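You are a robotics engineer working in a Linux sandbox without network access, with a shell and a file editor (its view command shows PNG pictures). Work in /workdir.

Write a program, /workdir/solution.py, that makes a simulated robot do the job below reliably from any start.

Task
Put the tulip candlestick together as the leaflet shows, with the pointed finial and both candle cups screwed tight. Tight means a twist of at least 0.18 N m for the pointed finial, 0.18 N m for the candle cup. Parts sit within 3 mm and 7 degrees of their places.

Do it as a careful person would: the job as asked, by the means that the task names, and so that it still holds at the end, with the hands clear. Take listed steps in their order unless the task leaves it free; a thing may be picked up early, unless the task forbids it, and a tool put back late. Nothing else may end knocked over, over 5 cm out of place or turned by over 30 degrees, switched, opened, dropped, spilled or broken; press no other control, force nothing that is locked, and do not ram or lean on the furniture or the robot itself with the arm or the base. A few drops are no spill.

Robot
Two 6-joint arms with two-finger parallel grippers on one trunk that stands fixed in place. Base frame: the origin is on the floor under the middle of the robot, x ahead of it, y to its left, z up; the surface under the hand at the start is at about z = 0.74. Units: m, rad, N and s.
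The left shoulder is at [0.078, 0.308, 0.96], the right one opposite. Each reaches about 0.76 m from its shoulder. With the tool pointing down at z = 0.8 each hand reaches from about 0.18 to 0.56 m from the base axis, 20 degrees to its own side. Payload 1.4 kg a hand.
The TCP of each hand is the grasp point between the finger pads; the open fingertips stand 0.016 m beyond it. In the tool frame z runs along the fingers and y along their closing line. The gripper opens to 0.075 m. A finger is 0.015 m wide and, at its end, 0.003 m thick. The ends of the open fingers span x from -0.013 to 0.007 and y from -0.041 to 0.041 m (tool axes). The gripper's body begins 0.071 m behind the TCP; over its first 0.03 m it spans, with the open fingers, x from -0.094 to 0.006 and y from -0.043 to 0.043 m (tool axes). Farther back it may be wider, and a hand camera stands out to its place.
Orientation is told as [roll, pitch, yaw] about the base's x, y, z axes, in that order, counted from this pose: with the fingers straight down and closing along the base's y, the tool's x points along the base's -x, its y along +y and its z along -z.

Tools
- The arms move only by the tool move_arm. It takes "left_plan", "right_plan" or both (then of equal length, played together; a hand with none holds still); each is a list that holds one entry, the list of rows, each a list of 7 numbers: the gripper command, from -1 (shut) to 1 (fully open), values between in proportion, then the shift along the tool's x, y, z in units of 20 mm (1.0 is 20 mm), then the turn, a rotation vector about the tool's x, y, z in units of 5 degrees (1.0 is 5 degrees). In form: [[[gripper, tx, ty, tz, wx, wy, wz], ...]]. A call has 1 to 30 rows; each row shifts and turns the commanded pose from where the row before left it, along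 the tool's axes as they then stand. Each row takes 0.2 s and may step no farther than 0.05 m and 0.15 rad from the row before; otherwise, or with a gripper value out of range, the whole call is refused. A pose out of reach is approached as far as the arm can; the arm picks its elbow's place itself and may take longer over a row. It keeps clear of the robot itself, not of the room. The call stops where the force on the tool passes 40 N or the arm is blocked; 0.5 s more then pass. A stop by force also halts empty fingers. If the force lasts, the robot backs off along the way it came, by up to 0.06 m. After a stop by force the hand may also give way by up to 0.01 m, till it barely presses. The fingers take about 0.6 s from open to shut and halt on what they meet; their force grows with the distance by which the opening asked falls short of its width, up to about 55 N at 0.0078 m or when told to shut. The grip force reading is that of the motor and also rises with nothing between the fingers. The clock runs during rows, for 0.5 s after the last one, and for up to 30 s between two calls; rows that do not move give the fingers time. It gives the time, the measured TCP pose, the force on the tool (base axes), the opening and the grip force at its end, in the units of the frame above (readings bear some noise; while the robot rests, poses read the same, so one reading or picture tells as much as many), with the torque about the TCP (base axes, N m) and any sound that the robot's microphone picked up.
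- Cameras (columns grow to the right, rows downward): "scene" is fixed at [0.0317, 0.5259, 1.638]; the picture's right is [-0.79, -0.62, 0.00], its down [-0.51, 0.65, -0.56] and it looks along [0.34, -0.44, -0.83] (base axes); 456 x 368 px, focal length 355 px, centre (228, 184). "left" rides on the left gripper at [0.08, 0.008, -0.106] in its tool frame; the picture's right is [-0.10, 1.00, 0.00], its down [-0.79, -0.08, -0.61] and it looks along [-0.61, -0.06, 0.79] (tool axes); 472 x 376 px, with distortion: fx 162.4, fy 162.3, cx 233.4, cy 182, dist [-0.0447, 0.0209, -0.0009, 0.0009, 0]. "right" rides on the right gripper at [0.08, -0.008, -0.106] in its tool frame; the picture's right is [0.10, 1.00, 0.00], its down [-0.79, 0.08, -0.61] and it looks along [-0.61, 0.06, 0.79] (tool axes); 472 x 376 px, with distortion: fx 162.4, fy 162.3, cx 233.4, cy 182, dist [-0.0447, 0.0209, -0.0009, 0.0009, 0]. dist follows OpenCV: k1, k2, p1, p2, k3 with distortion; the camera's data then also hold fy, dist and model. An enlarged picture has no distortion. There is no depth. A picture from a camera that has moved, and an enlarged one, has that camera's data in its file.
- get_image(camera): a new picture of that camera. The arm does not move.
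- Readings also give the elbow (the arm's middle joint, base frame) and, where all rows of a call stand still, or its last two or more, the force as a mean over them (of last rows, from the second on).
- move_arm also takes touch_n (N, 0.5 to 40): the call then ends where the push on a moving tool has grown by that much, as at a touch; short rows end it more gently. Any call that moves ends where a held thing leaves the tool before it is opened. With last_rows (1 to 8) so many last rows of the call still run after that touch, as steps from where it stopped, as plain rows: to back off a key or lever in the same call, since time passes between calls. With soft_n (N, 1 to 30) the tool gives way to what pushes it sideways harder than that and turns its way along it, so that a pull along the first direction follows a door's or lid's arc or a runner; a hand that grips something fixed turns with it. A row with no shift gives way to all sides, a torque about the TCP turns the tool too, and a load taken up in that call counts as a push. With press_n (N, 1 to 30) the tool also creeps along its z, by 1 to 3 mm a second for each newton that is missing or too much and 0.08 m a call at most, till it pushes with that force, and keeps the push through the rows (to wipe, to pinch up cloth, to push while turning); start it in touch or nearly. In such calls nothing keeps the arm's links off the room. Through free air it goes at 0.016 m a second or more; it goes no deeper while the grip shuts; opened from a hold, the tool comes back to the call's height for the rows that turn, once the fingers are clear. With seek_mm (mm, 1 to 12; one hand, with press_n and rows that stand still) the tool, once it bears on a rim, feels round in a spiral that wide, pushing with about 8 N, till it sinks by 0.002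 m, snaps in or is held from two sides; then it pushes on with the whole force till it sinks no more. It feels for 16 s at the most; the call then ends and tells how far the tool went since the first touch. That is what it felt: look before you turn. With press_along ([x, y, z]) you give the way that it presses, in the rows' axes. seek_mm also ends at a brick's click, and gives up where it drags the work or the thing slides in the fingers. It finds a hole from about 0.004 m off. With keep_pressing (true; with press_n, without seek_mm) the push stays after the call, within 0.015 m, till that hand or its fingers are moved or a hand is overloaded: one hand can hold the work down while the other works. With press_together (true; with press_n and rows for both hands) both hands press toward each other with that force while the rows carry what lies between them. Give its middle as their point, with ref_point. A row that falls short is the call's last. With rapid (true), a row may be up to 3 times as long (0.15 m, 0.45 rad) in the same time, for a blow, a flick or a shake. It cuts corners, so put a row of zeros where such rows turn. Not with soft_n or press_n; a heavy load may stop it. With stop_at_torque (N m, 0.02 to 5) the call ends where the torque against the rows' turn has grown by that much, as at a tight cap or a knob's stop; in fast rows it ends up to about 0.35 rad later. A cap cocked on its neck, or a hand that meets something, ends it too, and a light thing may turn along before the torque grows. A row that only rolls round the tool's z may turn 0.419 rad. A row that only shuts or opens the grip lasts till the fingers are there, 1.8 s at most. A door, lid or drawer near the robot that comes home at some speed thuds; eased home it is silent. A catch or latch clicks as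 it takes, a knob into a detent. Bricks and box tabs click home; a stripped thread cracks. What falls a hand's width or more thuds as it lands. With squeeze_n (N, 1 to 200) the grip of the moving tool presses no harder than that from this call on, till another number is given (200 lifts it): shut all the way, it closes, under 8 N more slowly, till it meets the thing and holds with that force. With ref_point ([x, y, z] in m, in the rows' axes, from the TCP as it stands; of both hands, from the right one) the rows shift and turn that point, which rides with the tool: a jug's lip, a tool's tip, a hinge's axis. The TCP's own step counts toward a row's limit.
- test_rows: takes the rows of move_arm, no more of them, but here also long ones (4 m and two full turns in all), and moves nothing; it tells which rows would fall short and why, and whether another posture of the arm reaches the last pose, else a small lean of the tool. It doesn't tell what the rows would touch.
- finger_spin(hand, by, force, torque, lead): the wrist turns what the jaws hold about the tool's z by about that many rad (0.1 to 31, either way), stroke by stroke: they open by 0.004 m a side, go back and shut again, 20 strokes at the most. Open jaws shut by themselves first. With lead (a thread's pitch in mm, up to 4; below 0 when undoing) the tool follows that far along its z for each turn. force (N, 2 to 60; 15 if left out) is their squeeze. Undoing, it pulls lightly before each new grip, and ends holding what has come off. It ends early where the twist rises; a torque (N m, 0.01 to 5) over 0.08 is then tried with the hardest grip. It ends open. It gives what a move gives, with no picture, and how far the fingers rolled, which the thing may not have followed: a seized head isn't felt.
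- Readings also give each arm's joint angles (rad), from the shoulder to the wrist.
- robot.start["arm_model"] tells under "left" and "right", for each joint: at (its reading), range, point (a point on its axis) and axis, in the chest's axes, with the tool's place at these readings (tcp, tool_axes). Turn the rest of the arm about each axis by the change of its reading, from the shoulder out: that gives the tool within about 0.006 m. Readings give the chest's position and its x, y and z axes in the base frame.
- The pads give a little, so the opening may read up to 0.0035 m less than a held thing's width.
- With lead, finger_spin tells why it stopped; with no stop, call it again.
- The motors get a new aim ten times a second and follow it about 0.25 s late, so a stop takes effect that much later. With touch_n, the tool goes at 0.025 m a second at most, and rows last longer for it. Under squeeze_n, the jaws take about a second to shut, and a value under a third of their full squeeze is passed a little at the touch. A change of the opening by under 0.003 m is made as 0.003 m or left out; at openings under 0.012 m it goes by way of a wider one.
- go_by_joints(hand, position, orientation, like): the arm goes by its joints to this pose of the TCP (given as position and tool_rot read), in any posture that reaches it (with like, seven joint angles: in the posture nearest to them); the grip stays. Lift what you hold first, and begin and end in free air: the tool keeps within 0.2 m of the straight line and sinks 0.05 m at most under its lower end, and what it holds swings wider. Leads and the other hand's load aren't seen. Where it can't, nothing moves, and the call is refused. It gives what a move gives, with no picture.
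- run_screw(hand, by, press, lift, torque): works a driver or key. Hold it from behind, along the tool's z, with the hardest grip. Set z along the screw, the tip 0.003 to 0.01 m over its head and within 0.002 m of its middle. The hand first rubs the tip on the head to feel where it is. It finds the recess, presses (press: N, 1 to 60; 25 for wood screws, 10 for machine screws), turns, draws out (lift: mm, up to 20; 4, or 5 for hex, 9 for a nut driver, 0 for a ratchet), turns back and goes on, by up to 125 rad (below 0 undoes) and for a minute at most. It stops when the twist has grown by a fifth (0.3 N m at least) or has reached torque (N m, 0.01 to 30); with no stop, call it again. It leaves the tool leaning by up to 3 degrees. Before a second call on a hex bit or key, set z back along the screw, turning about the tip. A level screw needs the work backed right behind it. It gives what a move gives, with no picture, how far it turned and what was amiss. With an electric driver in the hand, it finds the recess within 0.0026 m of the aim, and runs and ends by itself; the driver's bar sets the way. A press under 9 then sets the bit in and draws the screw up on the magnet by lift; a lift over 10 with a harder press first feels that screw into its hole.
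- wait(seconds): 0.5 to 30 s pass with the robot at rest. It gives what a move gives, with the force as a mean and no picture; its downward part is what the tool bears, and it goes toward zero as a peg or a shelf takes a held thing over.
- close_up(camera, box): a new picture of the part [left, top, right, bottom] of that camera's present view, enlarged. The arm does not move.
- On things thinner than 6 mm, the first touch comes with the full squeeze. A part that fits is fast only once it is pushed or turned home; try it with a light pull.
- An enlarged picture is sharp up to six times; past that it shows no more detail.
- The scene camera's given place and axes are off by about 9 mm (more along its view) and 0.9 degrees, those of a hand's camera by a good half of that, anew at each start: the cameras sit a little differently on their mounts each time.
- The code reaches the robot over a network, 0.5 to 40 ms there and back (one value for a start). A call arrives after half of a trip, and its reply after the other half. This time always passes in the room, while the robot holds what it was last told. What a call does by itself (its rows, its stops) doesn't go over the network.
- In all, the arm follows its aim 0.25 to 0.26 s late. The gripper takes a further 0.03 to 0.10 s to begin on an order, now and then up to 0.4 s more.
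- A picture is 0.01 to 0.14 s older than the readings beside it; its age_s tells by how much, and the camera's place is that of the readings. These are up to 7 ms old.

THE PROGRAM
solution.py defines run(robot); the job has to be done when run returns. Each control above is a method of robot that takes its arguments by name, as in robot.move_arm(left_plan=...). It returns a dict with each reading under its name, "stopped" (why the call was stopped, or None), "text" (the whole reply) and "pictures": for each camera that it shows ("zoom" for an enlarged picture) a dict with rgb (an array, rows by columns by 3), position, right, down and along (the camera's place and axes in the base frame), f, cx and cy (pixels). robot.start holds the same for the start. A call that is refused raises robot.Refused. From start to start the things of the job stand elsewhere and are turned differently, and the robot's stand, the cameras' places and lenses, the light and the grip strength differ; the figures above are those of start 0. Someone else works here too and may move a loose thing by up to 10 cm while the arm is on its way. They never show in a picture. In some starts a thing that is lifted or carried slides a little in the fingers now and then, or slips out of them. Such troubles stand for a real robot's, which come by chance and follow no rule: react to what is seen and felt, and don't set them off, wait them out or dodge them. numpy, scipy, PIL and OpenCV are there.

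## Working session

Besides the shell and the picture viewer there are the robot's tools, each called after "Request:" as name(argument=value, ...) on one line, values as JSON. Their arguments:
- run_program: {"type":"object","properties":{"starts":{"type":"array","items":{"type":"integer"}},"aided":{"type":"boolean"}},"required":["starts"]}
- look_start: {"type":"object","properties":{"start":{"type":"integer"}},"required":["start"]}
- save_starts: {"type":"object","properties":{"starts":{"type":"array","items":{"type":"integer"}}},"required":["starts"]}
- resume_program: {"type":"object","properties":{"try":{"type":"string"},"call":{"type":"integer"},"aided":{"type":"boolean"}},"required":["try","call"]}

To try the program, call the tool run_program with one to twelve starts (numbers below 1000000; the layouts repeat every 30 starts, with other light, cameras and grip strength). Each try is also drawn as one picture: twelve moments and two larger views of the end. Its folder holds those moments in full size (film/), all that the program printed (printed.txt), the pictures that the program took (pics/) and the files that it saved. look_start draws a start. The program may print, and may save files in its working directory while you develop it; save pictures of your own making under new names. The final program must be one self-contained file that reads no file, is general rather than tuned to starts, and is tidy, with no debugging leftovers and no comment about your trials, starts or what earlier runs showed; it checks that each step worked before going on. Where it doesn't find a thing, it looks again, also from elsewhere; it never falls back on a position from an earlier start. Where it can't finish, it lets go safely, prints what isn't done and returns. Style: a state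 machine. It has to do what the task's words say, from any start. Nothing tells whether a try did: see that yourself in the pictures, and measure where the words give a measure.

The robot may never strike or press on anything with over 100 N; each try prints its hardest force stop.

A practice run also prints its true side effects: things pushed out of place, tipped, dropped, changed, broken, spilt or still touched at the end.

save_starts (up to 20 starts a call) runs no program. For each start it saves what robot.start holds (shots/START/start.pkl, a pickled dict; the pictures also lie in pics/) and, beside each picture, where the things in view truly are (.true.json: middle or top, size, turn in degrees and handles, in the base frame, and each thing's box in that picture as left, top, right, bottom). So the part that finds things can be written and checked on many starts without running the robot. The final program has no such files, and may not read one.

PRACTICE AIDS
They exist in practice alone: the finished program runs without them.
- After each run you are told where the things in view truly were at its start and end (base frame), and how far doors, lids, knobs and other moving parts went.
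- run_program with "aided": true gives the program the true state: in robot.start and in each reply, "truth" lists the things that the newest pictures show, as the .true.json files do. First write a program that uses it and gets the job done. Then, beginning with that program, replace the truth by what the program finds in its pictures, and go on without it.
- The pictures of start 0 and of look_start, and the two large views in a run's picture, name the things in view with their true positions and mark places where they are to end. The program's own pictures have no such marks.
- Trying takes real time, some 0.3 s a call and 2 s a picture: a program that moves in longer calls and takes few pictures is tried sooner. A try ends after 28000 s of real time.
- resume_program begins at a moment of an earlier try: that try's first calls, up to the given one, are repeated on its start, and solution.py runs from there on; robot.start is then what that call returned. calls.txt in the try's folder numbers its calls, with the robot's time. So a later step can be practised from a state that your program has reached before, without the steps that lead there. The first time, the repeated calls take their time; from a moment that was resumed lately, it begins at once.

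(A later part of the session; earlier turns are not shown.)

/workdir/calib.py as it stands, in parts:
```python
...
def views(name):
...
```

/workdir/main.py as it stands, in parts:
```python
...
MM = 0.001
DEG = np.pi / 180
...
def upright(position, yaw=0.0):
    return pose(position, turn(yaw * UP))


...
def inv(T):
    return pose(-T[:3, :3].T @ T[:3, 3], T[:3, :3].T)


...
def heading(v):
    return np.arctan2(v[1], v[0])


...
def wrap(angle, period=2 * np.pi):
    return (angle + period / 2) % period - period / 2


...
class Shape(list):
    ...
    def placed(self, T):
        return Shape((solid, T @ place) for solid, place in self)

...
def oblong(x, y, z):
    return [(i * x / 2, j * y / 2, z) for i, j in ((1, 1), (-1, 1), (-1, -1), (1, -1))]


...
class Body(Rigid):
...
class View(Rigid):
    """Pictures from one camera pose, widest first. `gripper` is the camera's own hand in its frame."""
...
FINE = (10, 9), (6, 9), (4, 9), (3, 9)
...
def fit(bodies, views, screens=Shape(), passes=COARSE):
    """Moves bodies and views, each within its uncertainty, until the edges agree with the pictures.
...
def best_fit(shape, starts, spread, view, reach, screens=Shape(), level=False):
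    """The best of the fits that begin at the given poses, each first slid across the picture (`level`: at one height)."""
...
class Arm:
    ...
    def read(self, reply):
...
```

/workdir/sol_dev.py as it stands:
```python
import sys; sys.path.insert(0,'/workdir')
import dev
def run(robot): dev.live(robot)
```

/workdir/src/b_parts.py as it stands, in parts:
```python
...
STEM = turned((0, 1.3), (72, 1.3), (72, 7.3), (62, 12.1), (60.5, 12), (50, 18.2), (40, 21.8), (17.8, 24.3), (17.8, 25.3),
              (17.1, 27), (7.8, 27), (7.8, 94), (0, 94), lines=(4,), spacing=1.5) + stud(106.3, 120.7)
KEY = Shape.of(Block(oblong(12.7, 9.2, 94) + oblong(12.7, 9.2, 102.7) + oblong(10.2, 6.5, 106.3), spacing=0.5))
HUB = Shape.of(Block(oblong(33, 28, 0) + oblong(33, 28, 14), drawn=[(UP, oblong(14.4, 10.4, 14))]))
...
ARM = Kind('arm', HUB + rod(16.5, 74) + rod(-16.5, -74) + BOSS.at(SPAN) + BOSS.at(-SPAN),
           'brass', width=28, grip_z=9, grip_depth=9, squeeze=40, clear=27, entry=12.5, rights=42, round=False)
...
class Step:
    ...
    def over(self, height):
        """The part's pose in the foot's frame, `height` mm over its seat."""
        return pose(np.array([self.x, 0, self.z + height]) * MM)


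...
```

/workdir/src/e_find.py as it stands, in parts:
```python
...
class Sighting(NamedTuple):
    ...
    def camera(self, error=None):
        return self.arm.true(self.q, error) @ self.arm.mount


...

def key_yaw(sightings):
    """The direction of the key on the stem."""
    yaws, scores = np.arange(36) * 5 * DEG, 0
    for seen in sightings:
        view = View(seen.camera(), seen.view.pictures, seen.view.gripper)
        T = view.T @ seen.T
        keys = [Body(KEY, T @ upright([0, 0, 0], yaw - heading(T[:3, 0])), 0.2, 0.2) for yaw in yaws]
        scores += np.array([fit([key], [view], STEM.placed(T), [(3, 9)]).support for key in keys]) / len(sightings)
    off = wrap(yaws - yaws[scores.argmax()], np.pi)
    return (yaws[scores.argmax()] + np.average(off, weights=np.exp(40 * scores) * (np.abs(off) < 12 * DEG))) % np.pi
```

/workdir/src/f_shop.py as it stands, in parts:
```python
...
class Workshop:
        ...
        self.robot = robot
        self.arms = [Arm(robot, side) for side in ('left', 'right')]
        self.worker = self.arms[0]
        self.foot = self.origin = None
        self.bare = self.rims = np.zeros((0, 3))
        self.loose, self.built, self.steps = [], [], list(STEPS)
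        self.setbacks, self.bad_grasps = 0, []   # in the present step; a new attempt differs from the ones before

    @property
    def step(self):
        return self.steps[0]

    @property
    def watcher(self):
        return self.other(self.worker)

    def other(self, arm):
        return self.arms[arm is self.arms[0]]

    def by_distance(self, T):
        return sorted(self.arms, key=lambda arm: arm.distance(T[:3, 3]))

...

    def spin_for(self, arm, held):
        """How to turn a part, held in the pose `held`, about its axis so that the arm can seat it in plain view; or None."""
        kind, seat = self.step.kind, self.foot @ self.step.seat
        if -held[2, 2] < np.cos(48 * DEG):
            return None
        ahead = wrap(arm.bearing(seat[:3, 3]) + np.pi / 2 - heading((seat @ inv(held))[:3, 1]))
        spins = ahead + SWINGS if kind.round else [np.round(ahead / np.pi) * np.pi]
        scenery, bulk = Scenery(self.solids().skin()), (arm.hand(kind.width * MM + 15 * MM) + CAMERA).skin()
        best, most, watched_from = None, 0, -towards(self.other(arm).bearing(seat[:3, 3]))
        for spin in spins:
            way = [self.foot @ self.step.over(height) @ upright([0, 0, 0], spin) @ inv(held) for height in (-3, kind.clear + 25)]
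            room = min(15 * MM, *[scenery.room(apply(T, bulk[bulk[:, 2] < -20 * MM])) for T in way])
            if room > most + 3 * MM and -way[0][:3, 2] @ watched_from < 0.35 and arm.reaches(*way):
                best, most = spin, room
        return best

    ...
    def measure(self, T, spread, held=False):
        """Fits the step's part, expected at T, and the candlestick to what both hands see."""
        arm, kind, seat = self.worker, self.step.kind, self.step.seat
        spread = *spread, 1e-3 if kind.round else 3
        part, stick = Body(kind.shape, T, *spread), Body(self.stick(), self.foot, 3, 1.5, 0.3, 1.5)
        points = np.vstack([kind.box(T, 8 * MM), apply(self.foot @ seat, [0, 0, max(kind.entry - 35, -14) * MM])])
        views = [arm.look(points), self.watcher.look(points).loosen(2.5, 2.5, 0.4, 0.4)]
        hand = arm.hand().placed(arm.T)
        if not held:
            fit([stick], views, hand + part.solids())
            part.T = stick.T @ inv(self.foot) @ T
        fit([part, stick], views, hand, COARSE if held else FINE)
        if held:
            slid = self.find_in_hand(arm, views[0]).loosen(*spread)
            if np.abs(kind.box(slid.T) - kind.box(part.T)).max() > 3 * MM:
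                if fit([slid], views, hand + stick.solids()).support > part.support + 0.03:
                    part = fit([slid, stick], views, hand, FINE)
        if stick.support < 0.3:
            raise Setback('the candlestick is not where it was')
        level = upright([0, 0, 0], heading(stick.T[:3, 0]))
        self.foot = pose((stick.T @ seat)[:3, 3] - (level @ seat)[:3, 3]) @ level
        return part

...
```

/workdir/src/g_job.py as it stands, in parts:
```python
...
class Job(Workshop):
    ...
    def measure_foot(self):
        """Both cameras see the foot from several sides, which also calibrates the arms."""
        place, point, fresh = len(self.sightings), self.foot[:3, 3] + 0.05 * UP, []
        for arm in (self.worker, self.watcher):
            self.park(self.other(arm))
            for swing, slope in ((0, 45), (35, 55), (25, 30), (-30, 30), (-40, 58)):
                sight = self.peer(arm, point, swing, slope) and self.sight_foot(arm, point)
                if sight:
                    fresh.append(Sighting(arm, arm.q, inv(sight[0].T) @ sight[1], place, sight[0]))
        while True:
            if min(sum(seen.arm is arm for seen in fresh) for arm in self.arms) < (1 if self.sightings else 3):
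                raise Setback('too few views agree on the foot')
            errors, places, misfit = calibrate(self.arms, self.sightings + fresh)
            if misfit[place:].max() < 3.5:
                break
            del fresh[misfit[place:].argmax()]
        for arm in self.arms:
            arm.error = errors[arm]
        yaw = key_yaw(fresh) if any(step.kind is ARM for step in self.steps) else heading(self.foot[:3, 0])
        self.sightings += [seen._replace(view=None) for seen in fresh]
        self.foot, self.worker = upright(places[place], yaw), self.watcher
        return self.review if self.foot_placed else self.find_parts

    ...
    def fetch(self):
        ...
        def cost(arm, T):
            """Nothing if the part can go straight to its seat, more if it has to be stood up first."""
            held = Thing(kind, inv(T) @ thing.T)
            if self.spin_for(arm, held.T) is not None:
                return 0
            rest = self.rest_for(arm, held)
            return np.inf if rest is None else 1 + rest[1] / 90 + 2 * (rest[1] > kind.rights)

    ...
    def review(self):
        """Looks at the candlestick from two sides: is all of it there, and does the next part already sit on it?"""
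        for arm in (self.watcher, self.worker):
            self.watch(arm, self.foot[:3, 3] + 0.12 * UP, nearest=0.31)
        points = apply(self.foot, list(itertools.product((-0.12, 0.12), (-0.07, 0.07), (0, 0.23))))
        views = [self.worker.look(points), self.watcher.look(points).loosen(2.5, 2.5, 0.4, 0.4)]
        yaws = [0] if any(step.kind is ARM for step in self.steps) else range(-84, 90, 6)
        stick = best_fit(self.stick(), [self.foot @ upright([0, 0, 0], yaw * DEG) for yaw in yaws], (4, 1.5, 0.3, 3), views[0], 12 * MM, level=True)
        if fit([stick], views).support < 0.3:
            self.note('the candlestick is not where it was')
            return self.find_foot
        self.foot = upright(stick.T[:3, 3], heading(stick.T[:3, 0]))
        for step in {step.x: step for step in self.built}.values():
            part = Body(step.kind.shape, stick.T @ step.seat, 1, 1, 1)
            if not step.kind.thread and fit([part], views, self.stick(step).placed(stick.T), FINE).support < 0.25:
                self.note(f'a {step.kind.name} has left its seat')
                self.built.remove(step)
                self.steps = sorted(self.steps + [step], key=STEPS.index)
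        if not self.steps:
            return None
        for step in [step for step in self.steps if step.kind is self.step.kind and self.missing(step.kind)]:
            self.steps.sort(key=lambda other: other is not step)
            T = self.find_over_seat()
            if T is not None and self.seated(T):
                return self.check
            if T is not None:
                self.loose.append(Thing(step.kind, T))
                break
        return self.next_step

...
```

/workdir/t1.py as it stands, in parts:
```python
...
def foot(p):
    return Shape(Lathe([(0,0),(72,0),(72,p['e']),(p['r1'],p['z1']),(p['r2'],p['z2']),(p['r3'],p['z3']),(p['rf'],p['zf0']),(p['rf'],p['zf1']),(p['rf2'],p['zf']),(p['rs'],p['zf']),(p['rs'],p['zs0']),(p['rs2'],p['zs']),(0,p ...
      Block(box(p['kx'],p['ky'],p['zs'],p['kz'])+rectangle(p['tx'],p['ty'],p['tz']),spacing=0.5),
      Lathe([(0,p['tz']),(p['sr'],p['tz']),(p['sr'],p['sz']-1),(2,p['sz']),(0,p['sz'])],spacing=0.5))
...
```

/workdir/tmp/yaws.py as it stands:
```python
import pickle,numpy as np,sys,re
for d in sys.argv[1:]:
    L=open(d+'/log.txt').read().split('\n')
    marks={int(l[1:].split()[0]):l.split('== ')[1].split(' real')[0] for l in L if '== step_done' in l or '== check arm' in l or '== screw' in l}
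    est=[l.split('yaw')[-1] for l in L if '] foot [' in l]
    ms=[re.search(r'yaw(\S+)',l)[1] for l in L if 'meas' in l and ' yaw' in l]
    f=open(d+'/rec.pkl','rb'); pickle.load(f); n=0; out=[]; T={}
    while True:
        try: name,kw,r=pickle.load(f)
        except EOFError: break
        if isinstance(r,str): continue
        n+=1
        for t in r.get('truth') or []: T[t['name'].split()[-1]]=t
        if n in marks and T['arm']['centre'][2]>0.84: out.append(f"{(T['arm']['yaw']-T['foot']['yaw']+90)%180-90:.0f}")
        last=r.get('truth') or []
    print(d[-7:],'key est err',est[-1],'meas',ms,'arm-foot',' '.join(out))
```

```bash
cd /workdir && cp -r src tmp/src_033 && python3 - <<'E'
import re
def sub(f,a,b):
    s=open(f).read(); assert s.count(a)==1,(f,a,s.count(a)); open(f,'w').write(s.replace(a,b))
s=open('src/e_find.py').read()
i=s.index('def key_yaw')
s=s[:i]+'''def key_yaw(sightings):
    """The direction of the key on the stem, above all as the hand that is to bring the cross-arm sees it."""
    def key(seen, yaw, spread, passes):
        view = View(seen.camera(), seen.view.pictures, seen.view.gripper)
        T = view.T @ seen.T
        body = Body(KEY, T @ upright([0, 0, 0], yaw - heading(T[:3, 0])), 0.25, 0.25, 1e-3, spread)
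        return fit([body], [view], STEM.placed(T), passes)

    rough = max(np.arange(36) * 5 * DEG, key=lambda yaw: sum(key(seen, yaw, 1e-3, FINE[-1:]).support for seen in sightings))
    fine = [key(seen, rough, 4, FINE[-2:] * 2).T for seen in sightings if seen.arm.side == ARM.side]
    return rough + np.median([wrap(heading(T[:3, 0]) - rough) for T in fine])
'''
open('src/e_find.py','w').write(s)
sub('src/b_parts.py',"oblong(12.7, 9.2, 94) + oblong(12.7, 9.2, 102.7) + oblong(10.2, 6.5, 106.3)","oblong(12.8, 9, 93.5) + oblong(12.8, 9, 102.7) + oblong(10.1, 6.5, 106.3)")
sub('src/f_shop.py','''    def other(self, arm):''','''    @property
    def crossed(self):
        """Whether the cross-arm is on. Till then only the small key tells the candlestick's direction."""
        return any(step.kind is ARM for step in self.built)

    def other(self, arm):''')
sub('src/f_shop.py',"Body(self.stick(), self.foot, 3, 1.5, 0.3, 1.5)","Body(self.stick(), self.foot, 3, 1.5, 0.3, 1.5 if self.crossed else 1e-3)")
sub('src/f_shop.py','''    def spin_for(self, arm, held):''','''    def spin_for(self, arm, held, headroom=25):''')
sub('src/f_shop.py','''            way = [self.foot @ self.step.over(height) @ upright([0, 0, 0], spin) @ inv(held) for height in (-3, kind.clear + 25)]
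''','''            way = [self.foot @ self.step.over(up) @ upright([0, 0, 0], spin) @ inv(held) for up in (-3, kind.clear + headroom)]
''')
sub('src/g_job.py','''            if self.spin_for(arm, held.T) is not None:
                return 0
''','''            if self.spin_for(arm, held.T) is not None:
                return 0.4 * (self.spin_for(arm, held.T, headroom=40) is None)
''')
sub('src/g_job.py',"yaw = key_yaw(fresh) if any(step.kind is ARM for step in self.steps) else heading(self.foot[:3, 0])","yaw = heading(self.foot[:3, 0]) if self.crossed else key_yaw(fresh)")
sub('src/g_job.py','''        yaws = [0] if any(step.kind is ARM for step in self.steps) else range(-84, 90, 6)
        stick = best_fit(self.stick(), [self.foot @ upright([0, 0, 0], yaw * DEG) for yaw in yaws], (4, 1.5, 0.3, 3), views[0], 12 * MM, level=True)
''','''        starts = [self.foot @ upright([0, 0, 0], yaw * DEG) for yaw in (range(-84, 90, 6) if self.crossed else [0])]
        stick = best_fit(self.stick(), starts, (4, 1.5, 0.3, 3 if self.crossed else 1e-3), views[0], 12 * MM, level=True)
''')
E
./build.sh; cat > tmp/keyfit3.py <<'E'
import sys; sys.path.insert(0,'/workdir/tmp')
from keyfit import *
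for o in D:
    s=np.array([v[5] for v in o['views']])
    def key(v,T,yaw,spread,passes): return fit([Body(KEY,T@upright([0,0,0],yaw-heading(T[:3,0])),0.25,0.25,1e-3,spread)],[v],STEM.placed(T),passes)
    sc=[sum(key(v,T,y,1e-3,FINE[-1:]).support for v,T in o['V']) for y in np.arange(36)*5*DEG]
    rough=np.argmax(sc)*5*DEG
    e=np.degrees([wrap(heading(key(v,T,rough,4,FINE[-2:]*2).T[:3,0])-o['true']*DEG,np.pi) for v,T in o['V']])
    print(f"{np.degrees(wrap(rough-o['true']*DEG,np.pi)):.0f}",'L',e[s=='left'],np.median(e[s=='left']).round(1),'R',e[s=='right'],np.median(e[s=='right']).round(1))
E
python3 tmp/keyfit3.py
```

```text
0 L [-1.16 -0.84 -0.77 -0.88] -0.9 R [1.08 0.03 0.4  0.36 0.53] 0.4
3 L [0.17 0.33 0.26 0.13] 0.2 R [1.17 0.99 0.76 1.43] 1.1
1 L [-0.81 -0.74 -1.06] -0.8 R [0.37 0.05 0.12] 0.1
-3 L [-1.49 -2.04 -1.21 -1.43] -1.5 R [-0.51 -0.45 -0.83 -0.97] -0.7
0 L [-0.7  -0.89  1.52 -0.32 -0.59] -0.6 R [-0.49  0.14 -0.24 -0.65 -0.24] -0.2
-1 L [-0.49 -0.82 -0.51 -0.24] -0.5 R [-0.04 -0.08  0.18  1.1 ] 0.1
-1 L [-0.25 -0.23  0.09 -0.01] -0.1 R [1.83 1.4  1.66 1.23] 1.5
1 L [ 0.19 -0.26  0.05 -0.33] -0.1 R [2.01 2.01 1.62 1.72] 1.9
2 L [1.1  1.29 1.56 0.82 0.67] 1.1 R [2.22 1.94 2.02 1.97] 2.0
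1 L [0.52 0.01 0.63 0.54] 0.5 R [1.49 1.34 1.59 1.14 2.24] 1.5
2 L [-0.19 -0.48 -0.74] -0.5 R [0.98 1.11 0.86 1.14 1.28] 1.1
2 L [0.44 0.45 0.44 0.08] 0.4 R [2.06 2.26 2.29 1.72] 2.2
0 L [ 0.88  1.45 -0.38  0.95  0.58] 0.9 R [0.84 0.69 0.54 2.14] 0.8
-1 L [0.9  0.58 0.9  0.93] 0.9 R [0.77 0.96 0.9  2.17] 0.9
2 L [ 0.05 -0.61 -0.79 -0.69 -1.08] -0.7 R [0.55 0.81 0.72 0.65 1.2 ] 0.7
2 L [-0.29 -0.14 -0.06 -0.74] -0.2 R [0.54 1.16 1.24 0.51 0.93] 0.9
-2 L [-1.49 -2.18 -1.72 -1.52 -2.15] -1.7 R [0.74 0.47 0.42 0.07] 0.4
1 L [-0.66 -0.76 -0.69 -0.48] -0.7 R [1.46 1.4  1.3  2.4 ] 1.4
0 L [ 0.42  0.55 -0.01  0.03 -0.33] 0.0 R [1.01 1.1  1.13 0.98] 1.1
2 L [-0.47 -0.19 -0.31 -0.65] -0.4 R [0.62 0.87 0.49 1.23] 0.7
2 L [ 0.44  0.21  0.08  0.29 -0.16] 0.2 R [0.31 0.52 0.39 0.26] 0.3
1 L [0.04 0.36 0.11 0.57] 0.2 R [-0.06 -0.17 -0.15  0.97] -0.1
-1 L [-0.83 -1.04 -1.1  -0.94 -1.45] -1.0 R [ 0.01  0.28 -0.03 -0.23 -0.79] -0.0
-3 L [-1.94 -2.02 -2.15 -2.12] -2.1 R [ 0.13  0.23  0.08 -0.12] 0.1
```

```bash
cd /workdir && cp sol_dev.py solution.py
```

```text
(no output)
```

Request:
run_program(starts=[59,60,61,62,63,64,65,66], aided=true)

```text
start 59: the program ran to its end; ended at 1153 s after 1140 calls; force stops 0; side effects: none; picture: runs/035_start59/film.png
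truly, at the start (base frame, m): candlestick foot middle [0.509, 0.058, 0.8], turned -126.0 degrees; red glass ball middle [0.323, 0.479, 0.767], turned -99.0 degrees; brass collar middle [0.311, 0.401, 0.758], turned -99.0 degrees; candlestick arm middle [0.41, 0.287, 0.764], turned -9.0 degrees; drip dish middle [0.511, 0.45, 0.754], turned -99.0 degrees; short candle middle [0.401, -0.223, 0.778], turned -94.0 degrees; tulip shade middle [0.506, -0.231, 0.792], turned -94.0 degrees; drip dish middle [0.528, 0.363, 0.754], turned -99.0 degrees; short candle middle [0.393, -0.334, 0.778], turned -94.0 degrees; tulip shade middle [0.497, -0.342, 0.792], turned -94.0 degrees; pointed finial middle [0.395, 0.388, 0.768], turned -99.0 degrees; candle cup middle [0.311, -0.216, 0.766], turned -94.0 degrees; candle cup middle [0.303, -0.327, 0.766], turned -94.0 degrees; left candlestick tray middle [0.423, 0.374, 0.747], turned -99.0 degrees; yellow t-shirt middle [0.451, -0.559, 0.773], its own corners (two of the hem, then the upper outer ends) [[0.387, -0.554, 0.741], [0.425, -0.564, 0.741], [0.476, -0.652, 0.741], [0.401, -0.48, 0.741]], the middle of its top edge [0.548, -0.575, 0.741], 22% lying open; right candlestick tray middle [0.417, -0.28, 0.747], turned -94.0 degrees
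truly, at the end (base frame, m): candlestick foot middle [0.336, 0.016, 0.8], turned -105.0 degrees; red glass ball middle [0.337, 0.015, 0.789], turned -179.0 degrees; brass collar middle [0.337, 0.015, 0.822], turned -166.0 degrees; candlestick arm middle [0.336, 0.016, 0.852], turned -105.0 degrees; drip dish middle [0.314, -0.067, 0.856], turned 169.0 degrees; tulip shade middle [0.315, -0.066, 0.921], turned -60.0 degrees; drip dish middle [0.357, 0.098, 0.856], turned -140.0 degrees; tulip shade middle [0.358, 0.099, 0.921], turned -35.0 degrees; pointed finial middle [0.336, 0.016, 0.87], turned -176.0 degrees; candle cup middle [0.314, -0.067, 0.876], turned -78.0 degrees; candle cup middle [0.358, 0.098, 0.876], turned 73.0 degrees; right candlestick tray middle [0.417, -0.28, 0.747], turned -94.0 degrees; left candlestick tray middle [0.423, 0.374, 0.747], turned -99.0 degrees; yellow t-shirt middle [0.451, -0.559, 0.773], its own corners (two of the hem, then the upper outer ends) [[0.387, -0.554, 0.741], [0.425, -0.564, 0.741], [0.476, -0.652, 0.741], [0.401, -0.48, 0.741]], the middle of its top edge [0.548, -0.575, 0.741], 22% lying open
The candlestick is complete.
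[1140 1153s] END real 2442

start 60: the program ran to its end; ended at 1212 s after 1240 calls; force stops 0; side effects: none; picture: runs/035_start60/film.png
truly, at the start (base frame, m): candlestick foot middle [0.457, 0.036, 0.8], turned -79.0 degrees; red glass ball middle [0.263, 0.465, 0.767], turned -86.0 degrees; brass collar middle [0.269, 0.386, 0.758], turned -86.0 degrees; candlestick arm middle [0.39, 0.297, 0.764], turned 4.0 degrees; drip dish middle [0.453, 0.479, 0.754], turned -86.0 degrees; short candle middle [0.373, -0.2, 0.778], turned -89.0 degrees; tulip shade middle [0.478, -0.198, 0.792], turned -89.0 degrees; drip dish middle [0.489, 0.397, 0.754], turned -86.0 degrees; short candle middle [0.375, -0.311, 0.778], turned -89.0 degrees; tulip shade middle [0.48, -0.31, 0.792], turned -89.0 degrees; pointed finial middle [0.354, 0.392, 0.768], turned -86.0 degrees; candle cup middle [0.283, -0.201, 0.766], turned -89.0 degrees; candle cup middle [0.285, -0.313, 0.766], turned -89.0 degrees; right candlestick tray middle [0.394, -0.255, 0.747], turned -89.0 degrees; left candlestick tray middle [0.384, 0.385, 0.747], turned -86.0 degrees; yellow t-shirt middle [0.401, -0.559, 0.773], its own corners (two of the hem, then the upper outer ends) [[0.337, -0.554, 0.741], [0.375, -0.564, 0.741], [0.426, -0.652, 0.741], [0.351, -0.48, 0.741]], the middle of its top edge [0.498, -0.575, 0.741], 22% lying open
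truly, at the end (base frame, m): candlestick foot middle [0.383, 0.018, 0.8], turned -71.0 degrees; red glass ball middle [0.382, 0.018, 0.789], turned -168.0 degrees; brass collar middle [0.383, 0.018, 0.822], turned -150.0 degrees; candlestick arm middle [0.382, 0.017, 0.852], turned -71.0 degrees; drip dish middle [0.411, -0.063, 0.856], turned -157.0 degrees; tulip shade middle [0.355, 0.097, 0.921], turned -50.0 degrees; drip dish middle [0.356, 0.097, 0.856], turned -134.0 degrees; tulip shade middle [0.41, -0.063, 0.921], turned -48.0 degrees; pointed finial middle [0.383, 0.018, 0.87], turned -161.0 degrees; candle cup middle [0.355, 0.097, 0.876], turned -71.0 degrees; candle cup middle [0.41, -0.063, 0.876], turned -58.0 degrees; right candlestick tray middle [0.394, -0.255, 0.747], turned -89.0 degrees; left candlestick tray middle [0.384, 0.385, 0.747], turned -86.0 degrees; yellow t-shirt middle [0.401, -0.559, 0.773], its own corners (two of the hem, then the upper outer ends) [[0.337, -0.554, 0.741], [0.375, -0.564, 0.741], [0.426, -0.652, 0.741], [0.351, -0.48, 0.741]], the middle of its top edge [0.498, -0.575, 0.741], 22% lying open
The candlestick is complete.
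[1240 1212s] END real 2666

start 61: the program ran to its end; ended at 1245 s after 1216 calls; force stops 0; side effects: none; picture: runs/035_start61/film.png
truly, at the start (base frame, m): candlestick foot middle [0.523, -0.059, 0.8], turned -69.0 degrees; red glass ball middle [0.354, 0.37, 0.767], turned -102.0 degrees; brass collar middle [0.338, 0.293, 0.758], turned -102.0 degrees; candlestick arm middle [0.431, 0.174, 0.764], turned -12.0 degrees; drip dish middle [0.54, 0.332, 0.754], turned -102.0 degrees; short candle middle [0.388, -0.298, 0.778], turned -91.0 degrees; tulip shade middle [0.493, -0.3, 0.792], turned -91.0 degrees; drip dish middle [0.553, 0.244, 0.754], turned -102.0 degrees; short candle middle [0.386, -0.41, 0.778], turned -91.0 degrees; tulip shade middle [0.491, -0.411, 0.792], turned -91.0 degrees; pointed finial middle [0.421, 0.276, 0.768], turned -102.0 degrees; candle cup middle [0.298, -0.297, 0.766], turned -91.0 degrees; candle cup middle [0.296, -0.408, 0.766], turned -91.0 degrees; left candlestick tray middle [0.449, 0.26, 0.747], turned -102.0 degrees; right candlestick tray middle [0.407, -0.354, 0.747], turned -91.0 degrees; yellow t-shirt middle [0.451, -0.659, 0.773], its own corners (two of the hem, then the upper outer ends) [[0.387, -0.654, 0.741], [0.425, -0.664, 0.741], [0.476, -0.752, 0.741], [0.401, -0.58, 0.741]], the middle of its top edge [0.548, -0.675, 0.741], 22% lying open
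truly, at the end (base frame, m): candlestick foot middle [0.352, -0.021, 0.8], turned -83.0 degrees; red glass ball middle [0.352, -0.022, 0.789], turned -164.0 degrees; brass collar middle [0.352, -0.021, 0.822], turned -155.0 degrees; candlestick arm middle [0.352, -0.022, 0.852], turned -83.0 degrees; drip dish middle [0.362, -0.107, 0.856], turned 173.0 degrees; tulip shade middle [0.363, -0.106, 0.921], turned -57.0 degrees; drip dish middle [0.343, 0.063, 0.856], turned -136.0 degrees; tulip shade middle [0.343, 0.062, 0.921], turned -24.0 degrees; pointed finial middle [0.352, -0.021, 0.87], turned -159.0 degrees; candle cup middle [0.362, -0.106, 0.876], turned -75.0 degrees; candle cup middle [0.342, 0.063, 0.876], turned -27.0 degrees; right candlestick tray middle [0.407, -0.354, 0.747], turned -91.0 degrees; left candlestick tray middle [0.449, 0.26, 0.747], turned -102.0 degrees; yellow t-shirt middle [0.451, -0.659, 0.773], its own corners (two of the hem, then the upper outer ends) [[0.387, -0.654, 0.741], [0.425, -0.664, 0.741], [0.476, -0.752, 0.741], [0.401, -0.58, 0.741]], the middle of its top edge [0.548, -0.675, 0.741], 22% lying open
The candlestick is complete.
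[1216 1245s] END real 2580

start 62: the program ran to its end; ended at 1161 s after 1192 calls; force stops 0; side effects: none; picture: runs/035_start62/film.png
truly, at the start (base frame, m): candlestick foot middle [0.493, 0.089, 0.8], turned -90.0 degrees; red glass ball middle [0.237, 0.466, 0.767], turned -80.0 degrees; brass collar middle [0.251, 0.389, 0.758], turned -80.0 degrees; candlestick arm middle [0.381, 0.313, 0.764], turned 10.0 degrees; drip dish middle [0.424, 0.5, 0.754], turned -80.0 degrees; short candle middle [0.356, -0.204, 0.778], turned -88.0 degrees; tulip shade middle [0.461, -0.2, 0.792], turned -88.0 degrees; drip dish middle [0.468, 0.423, 0.754], turned -80.0 degrees; short candle middle [0.361, -0.316, 0.778], turned -88.0 degrees; tulip shade middle [0.466, -0.312, 0.792], turned -88.0 degrees; pointed finial middle [0.334, 0.404, 0.768], turned -80.0 degrees; candle cup middle [0.266, -0.208, 0.766], turned -88.0 degrees; candle cup middle [0.271, -0.32, 0.766], turned -88.0 degrees; right candlestick tray middle [0.379, -0.259, 0.747], turned -88.0 degrees; left candlestick tray middle [0.365, 0.4, 0.747], turned -80.0 degrees; yellow t-shirt middle [0.401, -0.559, 0.773], its own corners (two of the hem, then the upper outer ends) [[0.337, -0.554, 0.741], [0.375, -0.564, 0.741], [0.426, -0.652, 0.741], [0.351, -0.48, 0.741]], the middle of its top edge [0.498, -0.575, 0.741], 22% lying open
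truly, at the end (base frame, m): candlestick foot middle [0.338, 0.016, 0.8], turned -94.0 degrees; red glass ball middle [0.339, 0.016, 0.789], turned -156.0 degrees; brass collar middle [0.338, 0.017, 0.822], turned -154.0 degrees; candlestick arm middle [0.338, 0.016, 0.852], turned -95.0 degrees; drip dish middle [0.33, -0.069, 0.856], turned 176.0 degrees; tulip shade middle [0.346, 0.101, 0.921], turned -49.0 degrees; drip dish middle [0.345, 0.1, 0.856], turned -133.0 degrees; tulip shade middle [0.331, -0.069, 0.921], turned -46.0 degrees; pointed finial middle [0.338, 0.016, 0.87], turned -163.0 degrees; candle cup middle [0.345, 0.101, 0.876], turned 47.0 degrees; candle cup middle [0.331, -0.069, 0.876], turned -51.0 degrees; right candlestick tray middle [0.379, -0.259, 0.747], turned -88.0 degrees; left candlestick tray middle [0.365, 0.4, 0.747], turned -80.0 degrees; yellow t-shirt middle [0.401, -0.559, 0.773], its own corners (two of the hem, then the upper outer ends) [[0.337, -0.554, 0.741], [0.375, -0.564, 0.741], [0.426, -0.652, 0.741], [0.351, -0.48, 0.741]], the middle of its top edge [0.498, -0.575, 0.741], 22% lying open
Setback: the ball is not where it was
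The candlestick is complete.
[1192 1161s] END real 2627

start 63: the program ran to its end; ended at 1201 s after 1191 calls; force stops 0; side effects: none; picture: runs/035_start63/film.png
truly, at the start (base frame, m): candlestick foot middle [0.557, 0.041, 0.8], turned -114.0 degrees; red glass ball middle [0.38, 0.478, 0.767], turned -103.0 degrees; brass collar middle [0.362, 0.401, 0.758], turned -103.0 degrees; candlestick arm middle [0.451, 0.279, 0.764], turned -13.0 degrees; drip dish middle [0.565, 0.434, 0.754], turned -103.0 degrees; short candle middle [0.442, -0.205, 0.778], turned -86.0 degrees; tulip shade middle [0.546, -0.198, 0.792], turned -86.0 degrees; drip dish middle [0.575, 0.345, 0.754], turned -103.0 degrees; short candle middle [0.449, -0.316, 0.778], turned -86.0 degrees; tulip shade middle [0.553, -0.309, 0.792], turned -86.0 degrees; pointed finial middle [0.444, 0.381, 0.768], turned -103.0 degrees; candle cup middle [0.352, -0.21, 0.766], turned -86.0 degrees; candle cup middle [0.359, -0.322, 0.766], turned -86.0 degrees; right candlestick tray middle [0.465, -0.259, 0.747], turned -86.0 degrees; left candlestick tray middle [0.471, 0.365, 0.747], turned -103.0 degrees; yellow t-shirt middle [0.501, -0.559, 0.773], its own corners (two of the hem, then the upper outer ends) [[0.437, -0.554, 0.741], [0.475, -0.564, 0.741], [0.526, -0.652, 0.741], [0.451, -0.48, 0.741]], the middle of its top edge [0.598, -0.575, 0.741], 22% lying open
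truly, at the end (base frame, m): candlestick foot middle [0.336, 0.019, 0.8], turned -84.0 degrees; red glass ball middle [0.336, 0.019, 0.789], turned -178.0 degrees; brass collar middle [0.336, 0.019, 0.822], turned -167.0 degrees; candlestick arm middle [0.336, 0.019, 0.852], turned -84.0 degrees; drip dish middle [0.344, -0.066, 0.856], turned 172.0 degrees; tulip shade middle [0.328, 0.104, 0.921], turned -49.0 degrees; drip dish middle [0.328, 0.103, 0.856], turned -144.0 degrees; tulip shade middle [0.345, -0.066, 0.921], turned -46.0 degrees; pointed finial middle [0.336, 0.019, 0.87], turned -176.0 degrees; candle cup middle [0.328, 0.104, 0.876], turned -58.0 degrees; candle cup middle [0.344, -0.066, 0.876], turned -50.0 degrees; right candlestick tray middle [0.465, -0.259, 0.747], turned -86.0 degrees; left candlestick tray middle [0.471, 0.365, 0.747], turned -103.0 degrees; yellow t-shirt middle [0.501, -0.559, 0.773], its own corners (two of the hem, then the upper outer ends) [[0.437, -0.554, 0.741], [0.475, -0.564, 0.741], [0.526, -0.652, 0.741], [0.451, -0.48, 0.741]], the middle of its top edge [0.598, -0.575, 0.741], 22% lying open
The candlestick is complete.
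[1191 1201s] END real 2740

start 64: the program ran to its end; ended at 1173 s after 1180 calls; force stops 0; side effects: none; picture: runs/035_start64/film.png
truly, at the start (base frame, m): candlestick foot middle [0.477, 0.087, 0.8], turned -70.0 degrees; red glass ball middle [0.268, 0.444, 0.767], turned -82.0 degrees; brass collar middle [0.278, 0.366, 0.758], turned -82.0 degrees; candlestick arm middle [0.405, 0.284, 0.764], turned 8.0 degrees; drip dish middle [0.456, 0.469, 0.754], turned -82.0 degrees; short candle middle [0.367, -0.199, 0.778], turned -86.0 degrees; tulip shade middle [0.472, -0.192, 0.792], turned -86.0 degrees; drip dish middle [0.497, 0.39, 0.754], turned -82.0 degrees; short candle middle [0.375, -0.311, 0.778], turned -86.0 degrees; tulip shade middle [0.48, -0.303, 0.792], turned -86.0 degrees; pointed finial middle [0.363, 0.377, 0.768], turned -82.0 degrees; candle cup middle [0.277, -0.206, 0.766], turned -86.0 degrees; candle cup middle [0.285, -0.317, 0.766], turned -86.0 degrees; left candlestick tray middle [0.393, 0.372, 0.747], turned -82.0 degrees; right candlestick tray middle [0.391, -0.254, 0.747], turned -86.0 degrees
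truly, at the end (base frame, m): candlestick foot middle [0.34, 0.014, 0.8], turned -84.0 degrees; red glass ball middle [0.34, 0.014, 0.789], turned -168.0 degrees; brass collar middle [0.339, 0.014, 0.822], turned -148.0 degrees; candlestick arm middle [0.34, 0.013, 0.852], turned -84.0 degrees; drip dish middle [0.348, -0.071, 0.856], turned 179.0 degrees; tulip shade middle [0.332, 0.098, 0.921], turned -49.0 degrees; drip dish middle [0.331, 0.097, 0.856], turned -139.0 degrees; tulip shade middle [0.349, -0.07, 0.921], turned -47.0 degrees; pointed finial middle [0.34, 0.014, 0.87], turned -160.0 degrees; candle cup middle [0.331, 0.098, 0.876], turned -60.0 degrees; candle cup middle [0.348, -0.071, 0.876], turned -53.0 degrees; right candlestick tray middle [0.391, -0.254, 0.747], turned -86.0 degrees; left candlestick tray middle [0.393, 0.372, 0.747], turned -82.0 degrees; yellow t-shirt middle [0.401, -0.559, 0.773], its own corners (two of the hem, then the upper outer ends) [[0.337, -0.554, 0.741], [0.375, -0.564, 0.741], [0.426, -0.652, 0.741], [0.351, -0.48, 0.741]], the middle of its top edge [0.498, -0.575, 0.741], 22% lying open
The candlestick is complete.
[1180 1173s] END real 2479

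start 65: the program ran to its end; ended at 1250 s after 1229 calls; force stops 0; side effects: none; picture: runs/035_start65/film.png
truly, at the start (base frame, m): candlestick foot middle [0.572, 0.057, 0.8], turned -77.0 degrees; red glass ball middle [0.342, 0.48, 0.767], turned -86.0 degrees; brass collar middle [0.347, 0.401, 0.758], turned -86.0 degrees; candlestick arm middle [0.468, 0.311, 0.764], turned 4.0 degrees; drip dish middle [0.531, 0.492, 0.754], turned -86.0 degrees; short candle middle [0.453, -0.214, 0.778], turned -79.0 degrees; tulip shade middle [0.556, -0.194, 0.792], turned -79.0 degrees; drip dish middle [0.567, 0.411, 0.754], turned -86.0 degrees; short candle middle [0.474, -0.324, 0.778], turned -79.0 degrees; tulip shade middle [0.577, -0.304, 0.792], turned -79.0 degrees; pointed finial middle [0.432, 0.406, 0.768], turned -86.0 degrees; candle cup middle [0.365, -0.231, 0.766], turned -79.0 degrees; candle cup middle [0.385, -0.34, 0.766], turned -79.0 degrees; left candlestick tray middle [0.462, 0.399, 0.747], turned -86.0 degrees; yellow t-shirt middle [0.501, -0.559, 0.773], its own corners (two of the hem, then the upper outer ends) [[0.437, -0.554, 0.741], [0.475, -0.564, 0.741], [0.526, -0.652, 0.741], [0.451, -0.48, 0.741]], the middle of its top edge [0.598, -0.575, 0.741], 22% lying open; right candlestick tray middle [0.483, -0.265, 0.747], turned -79.0 degrees
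truly, at the end (base frame, m): candlestick foot middle [0.343, 0.018, 0.8], turned -97.0 degrees; red glass ball middle [0.343, 0.019, 0.789], turned -167.0 degrees; brass collar middle [0.343, 0.019, 0.822], turned -154.0 degrees; candlestick arm middle [0.343, 0.018, 0.852], turned -97.0 degrees; drip dish middle [0.332, -0.067, 0.856], turned 176.0 degrees; short candle middle [0.353, 0.103, 0.907], turned -39.0 degrees; tulip shade middle [0.354, 0.103, 0.921], turned -39.0 degrees; drip dish middle [0.353, 0.102, 0.856], turned -135.0 degrees; short candle middle [0.333, -0.066, 0.907], turned -38.0 degrees; tulip shade middle [0.332, -0.066, 0.921], turned -36.0 degrees; pointed finial middle [0.343, 0.018, 0.87], turned -163.0 degrees; candle cup middle [0.353, 0.103, 0.876], turned -54.0 degrees; candle cup middle [0.332, -0.066, 0.876], turned -44.0 degrees; left candlestick tray middle [0.462, 0.399, 0.747], turned -86.0 degrees; right candlestick tray middle [0.483, -0.265, 0.747], turned -79.0 degrees; yellow t-shirt middle [0.501, -0.559, 0.773], its own corners (two of the hem, then the upper outer ends) [[0.437, -0.554, 0.741], [0.475, -0.564, 0.741], [0.526, -0.652, 0.741], [0.451, -0.48, 0.741]], the middle of its top edge [0.598, -0.575, 0.741], 22% lying open
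Setback: the left arm was stopped: stopped in row 4 (left hand): the h
The candlestick is complete.
[1229 1250s] END real 2550

start 66: the program ran to its end; ended at 1100 s after 1123 calls; force stops 0; side effects: none; picture: runs/035_start66/film.png
truly, at the start (base frame, m): candlestick foot middle [0.51, -0.011, 0.8], turned -69.0 degrees; red glass ball middle [0.328, 0.43, 0.767], turned -97.0 degrees; brass collar middle [0.319, 0.352, 0.758], turned -97.0 degrees; candlestick arm middle [0.421, 0.242, 0.764], turned -7.0 degrees; drip dish middle [0.517, 0.408, 0.754], turned -97.0 degrees; short candle middle [0.379, -0.264, 0.778], turned -91.0 degrees; tulip shade middle [0.484, -0.266, 0.792], turned -91.0 degrees; drip dish middle [0.537, 0.322, 0.754], turned -97.0 degrees; short candle middle [0.377, -0.375, 0.778], turned -91.0 degrees; tulip shade middle [0.482, -0.378, 0.792], turned -91.0 degrees; pointed finial middle [0.403, 0.342, 0.768], turned -97.0 degrees; candle cup middle [0.289, -0.262, 0.766], turned -91.0 degrees; candle cup middle [0.287, -0.373, 0.766], turned -91.0 degrees; left candlestick tray middle [0.432, 0.329, 0.747], turned -97.0 degrees; right candlestick tray middle [0.398, -0.32, 0.747], turned -91.0 degrees; yellow t-shirt middle [0.452, -0.609, 0.773], its own corners (two of the hem, then the upper outer ends) [[0.387, -0.604, 0.741], [0.425, -0.613, 0.741], [0.476, -0.702, 0.741], [0.402, -0.53, 0.741]], the middle of its top edge [0.548, -0.625, 0.741], 22% lying open
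truly, at the end (base frame, m): candlestick foot middle [0.343, 0.016, 0.8], turned -78.0 degrees; red glass ball middle [0.343, 0.016, 0.789], turned -170.0 degrees; brass collar middle [0.343, 0.016, 0.822], turned -154.0 degrees; candlestick arm middle [0.343, 0.016, 0.852], turned -78.0 degrees; drip dish middle [0.36, -0.068, 0.856], turned -161.0 degrees; tulip shade middle [0.361, -0.067, 0.921], turned -58.0 degrees; drip dish middle [0.326, 0.099, 0.856], turned -138.0 degrees; tulip shade middle [0.327, 0.099, 0.921], turned -26.0 degrees; pointed finial middle [0.343, 0.016, 0.87], turned -164.0 degrees; candle cup middle [0.36, -0.067, 0.876], turned -74.0 degrees; candle cup middle [0.326, 0.099, 0.876], turned -29.0 degrees; right candlestick tray middle [0.398, -0.32, 0.747], turned -91.0 degrees; left candlestick tray middle [0.432, 0.329, 0.747], turned -97.0 degrees; yellow t-shirt middle [0.452, -0.609, 0.773], its own corners (two of the hem, then the upper outer ends) [[0.387, -0.604, 0.741], [0.425, -0.613, 0.741], [0.476, -0.702, 0.741], [0.402, -0.53, 0.741]], the middle of its top edge [0.548, -0.625, 0.741], 22% lying open
The candlestick is complete.
[1123 1100s] END real 2465
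```

```bash
cd /workdir; python3 tmp/yaws.py runs/035_start*; python3 tmp/tight.py 0 runs/035_start*; grep -h SETBACK runs/035_start*/log.txt | cut -c1-250; cat runs/035_start65/printed.txt | tail -5
```

```text
start59 key est err -1.2 meas ['0.7', '-0.3', '-0.1', '-0.0', '0.1'] arm-foot 0 0 0 0 0 0 0 0 0 0 0 0 0 0
start60 key est err -1.1 meas ['0.8', '0.0', '-0.0', '-0.0', '-0.1'] arm-foot 0 0 0 0 0 0 0 0 0 0 0 0 0 0
start61 key est err -0.9 meas ['0.4', '0.2', '0.1', '0.0', '-0.0'] arm-foot 0 0 0 0 0 0 0 0 0 0 0 0 0 0
start62 key est err 0.1 meas ['0.7', '-0.3', '-0.0', '-0.3', '-0.2'] arm-foot 0 0 0 0 0 0 0 0 0 -1 -1 -1 -1 -1
start63 key est err -1.2 meas ['1.1', '-0.5', '0.1', '0.1', '0.1'] arm-foot 0 0 0 -1 -1 -1 -1 -1 -1 0 0 0 0 0
start64 key est err -0.3 meas ['1.0', '-0.2', '-0.1', '-0.0', '-0.2'] arm-foot 0 0 0 0 0 0 0 -1 -1 0 0 0 0 0
start65 key est err 0.1 meas ['1.1', '-0.5', '0.0', '0.1', '0.1'] arm-foot 0 0 0 0 0 0 0 0 0 0 0 0 0 0
start66 key est err 1.1 meas ['1.1', '-0.2', '0.2', '-0.1', '-0.1'] arm-foot 0 0 0 0 0 0 0 0 0 0 0 0 0 0
start59 finial -0.10/-174/-104/-104 0.04/-174/-104/-104 0.13/-174/-104/-104 0.28/-174/-104/-104 0.34/-174/-104/-104 0.30/-174/-104/-104 0.36/-174/-104/-104 0.39/-175/-104/-104 0.41/-176/-104/-104 -0.01/-176/-104/-104
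start59 le cup -0.06/81/-104/-104 0.05/81/-104/-104 0.08/81/-104/-104 0.24/80/-104/-104 0.27/79/-104/-104 0.29/78/-104/-104 0.34/77/-104/-104 0.35/75/-104/-104 0.43/74/-104/-104 0.42/73/-104/-104 0.00/73/-104/-104
start59 le cup -0.02/-73/-104/-105 0.01/-73/-105/-105 0.14/-73/-105/-105 0.20/-73/-105/-105 0.22/-73/-105/-105 0.17/-73/-105/-105 0.08/-73/-105/-105 0.12/-73/-105/-105 0.14/-73/-105/-105 0.22/-73/-105/-105 0.31/-74/-105/-105 0.38/-75/-105/-105 0.33/-76/-105/-105 0.37/-77/-105/-105 0.42/-78/-105/-105 -0.07/-78/-105/-105
start60 finial -0.10/-159/-70/-70 0.06/-159/-70/-70 0.14/-159/-70/-70 0.35/-159/-71/-70 0.52/-160/-71/-70 0.45/-161/-71/-71 -0.05/-161/-71/-71
start60 le cup -0.04/-67/-71/-71 0.02/-67/-71/-71 0.13/-67/-71/-71 0.30/-68/-71/-71 0.32/-69/-71/-71 0.40/-70/-71/-71 0.41/-71/-71/-71 -0.03/-71/-71/-71
start60 le cup -0.01/-52/-71/-71 0.02/-52/-71/-71 0.23/-52/-71/-71 0.26/-53/-71/-71 0.29/-54/-71/-71 0.35/-55/-71/-71 0.40/-56/-71/-71 0.40/-58/-71/-71 -0.06/-58/-71/-71
start61 finial -0.13/-154/-83/-83 -0.01/-154/-83/-83 0.08/-154/-83/-83 0.18/-154/-83/-83 0.29/-155/-83/-83 0.26/-157/-83/-83 0.38/-158/-83/-83 0.43/-159/-83/-83 -0.04/-159/-83/-83
start61 le cup -0.04/-19/-83/-83 0.02/-19/-83/-83 0.15/-19/-83/-83 0.25/-20/-83/-83 0.36/-21/-83/-83 0.30/-22/-83/-83 0.25/-23/-83/-83 0.33/-24/-83/-83 0.42/-26/-83/-83 0.45/-27/-83/-83 -0.03/-27/-83/-83
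start61 le cup -0.08/-68/-83/-83 0.06/-68/-83/-83 0.09/-68/-83/-83 0.26/-69/-83/-83 0.36/-70/-83/-83 0.31/-71/-83/-83 0.36/-72/-83/-83 0.44/-73/-83/-83 0.41/-75/-83/-83 -0.04/-75/-83/-83
start62 finial -0.06/-155/-94/-94 -0.04/-155/-94/-94 0.13/-155/-94/-94 0.18/-155/-94/-94 0.25/-156/-94/-94 0.38/-157/-94/-94 0.35/-159/-94/-94 0.35/-160/-94/-94 0.43/-161/-94/-94 0.46/-162/-94/-94 -0.03/-162/-94/-94
start62 le cup -0.05/51/-94/-94 0.00/51/-94/-94 0.14/51/-94/-94 0.28/51/-94/-94 0.38/50/-94/-94 0.33/49/-94/-94 0.40/48/-94/-94 0.45/47/-94/-94 -0.03/47/-94/-94
start62 le cup -0.13/-46/-95/-94 0.01/-46/-95/-94 0.17/-46/-95/-94 0.25/-46/-95/-94 0.22/-46/-95/-94 0.20/-46/-95/-94 0.10/-46/-95/-94 0.18/-46/-95/-94 0.22/-47/-95/-94 0.25/-47/-95/-94 0.33/-48/-95/-94 0.32/-49/-95/-94 0.37/-50/-95/-94 0.39/-51/-95/-94 -0.02/-51/-95/-94
start63 finial -0.09/-173/-84/-83 -0.01/-173/-84/-83 0.13/-173/-84/-83 0.28/-173/-84/-83 0.40/-174/-84/-83 0.39/-175/-84/-83 0.00/-175/-84/-83
start63 le cup -0.14/-51/-84/-83 0.02/-51/-84/-83 0.13/-51/-84/-83 0.26/-51/-84/-83 0.29/-52/-84/-83 0.23/-54/-84/-83 0.35/-55/-84/-83 0.35/-56/-84/-83 0.41/-57/-84/-83 0.48/-58/-84/-83 0.03/-58/-84/-83
start63 le cup -0.06/-47/-84/-84 -0.01/-47/-84/-84 0.10/-47/-84/-84 0.26/-47/-84/-84 0.23/-47/-84/-84 0.14/-47/-84/-84 0.24/-47/-84/-84 0.22/-47/-84/-84 0.26/-47/-84/-84 0.33/-48/-84/-84 0.37/-49/-84/-84 0.41/-50/-84/-84 -0.04/-50/-84/-84
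start64 finial -0.07/-155/-84/-84 0.02/-155/-84/-84 0.14/-155/-84/-84 0.24/-155/-84/-84 0.30/-156/-84/-84 0.35/-158/-84/-84 0.39/-159/-84/-84 0.38/-160/-84/-84 -0.05/-160/-84/-84
start64 le cup -0.05/-53/-84/-83 0.09/-53/-84/-83 0.15/-53/-84/-83 0.23/-53/-84/-83 0.36/-55/-84/-83 0.42/-56/-84/-83 0.35/-57/-84/-83 0.38/-58/-84/-83 0.42/-59/-84/-83 -0.07/-60/-84/-83
start64 le cup -0.07/-48/-84/-84 0.03/-48/-84/-84 0.13/-48/-84/-84 0.23/-48/-84/-84 0.34/-48/-84/-84 0.23/-48/-84/-84 0.12/-48/-84/-84 0.14/-48/-84/-84 0.21/-48/-84/-84 0.28/-48/-84/-84 0.28/-48/-84/-84 0.35/-50/-84/-84 0.34/-51/-84/-84 0.44/-52/-84/-84 0.51/-53/-84/-84 -0.02/-53/-84/-84
start65 finial -0.06/-157/-97/-97 0.04/-157/-97/-97 0.11/-157/-97/-97 0.20/-157/-97/-97 0.36/-158/-97/-97 0.29/-159/-97/-97 0.36/-161/-97/-97 0.38/-162/-97/-97 0.43/-163/-97/-97 -0.01/-163/-97/-97
start65 le cup -0.05/-46/-97/-97 0.09/-46/-97/-97 0.14/-46/-97/-97 0.31/-47/-97/-97 0.30/-48/-97/-97 0.36/-50/-97/-97 0.36/-51/-97/-97 0.42/-52/-97/-97 0.46/-53/-97/-97 -0.02/-53/-97/-97
start65 le cup -0.05/-36/-97/-97 0.05/-37/-97/-97 0.12/-37/-97/-97 0.24/-37/-97/-97 0.28/-38/-97/-97 0.25/-39/-97/-97 0.32/-41/-97/-97 0.35/-42/-97/-97 0.39/-43/-97/-97 0.45/-44/-97/-97 -0.01/-44/-97/-97
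start66 finial -0.14/-161/-78/-78 0.04/-161/-78/-78 0.18/-161/-78/-78 0.29/-161/-78/-78 0.42/-162/-78/-78 0.48/-163/-78/-78 0.00/-163/-78/-78
start66 le cup -0.11/-21/-78/-78 0.00/-21/-78/-78 0.19/-22/-78/-78 0.25/-22/-78/-78 0.23/-23/-78/-78 0.29/-24/-78/-78 0.32/-26/-78/-78 0.38/-27/-78/-78 0.41/-28/-78/-78 -0.03/-28/-78/-78
start66 le cup -0.01/-67/-78/-78 0.06/-67/-78/-78 0.13/-67/-78/-78 0.21/-67/-78/-78 0.27/-69/-78/-78 0.32/-70/-78/-78 0.33/-71/-78/-78 0.37/-72/-78/-78 0.42/-74/-78/-78 -0.02/-74/-78/-78
[241 166s] SETBACK the ball is not where it was [('ball', [290, 425, 767], 0)]
[562 536s] SETBACK the left arm was stopped: stopped in row 4 (left hand): the held thing left the tool; the commanded pose is now the measured one [('dish', [527, 489, 754], 0), ('dish', [567, 411, 754], 0)]
Setback: the left arm was stopped: stopped in row 4 (left hand): the h
The candlestick is complete.
[1229 1250s] END real 2550
```

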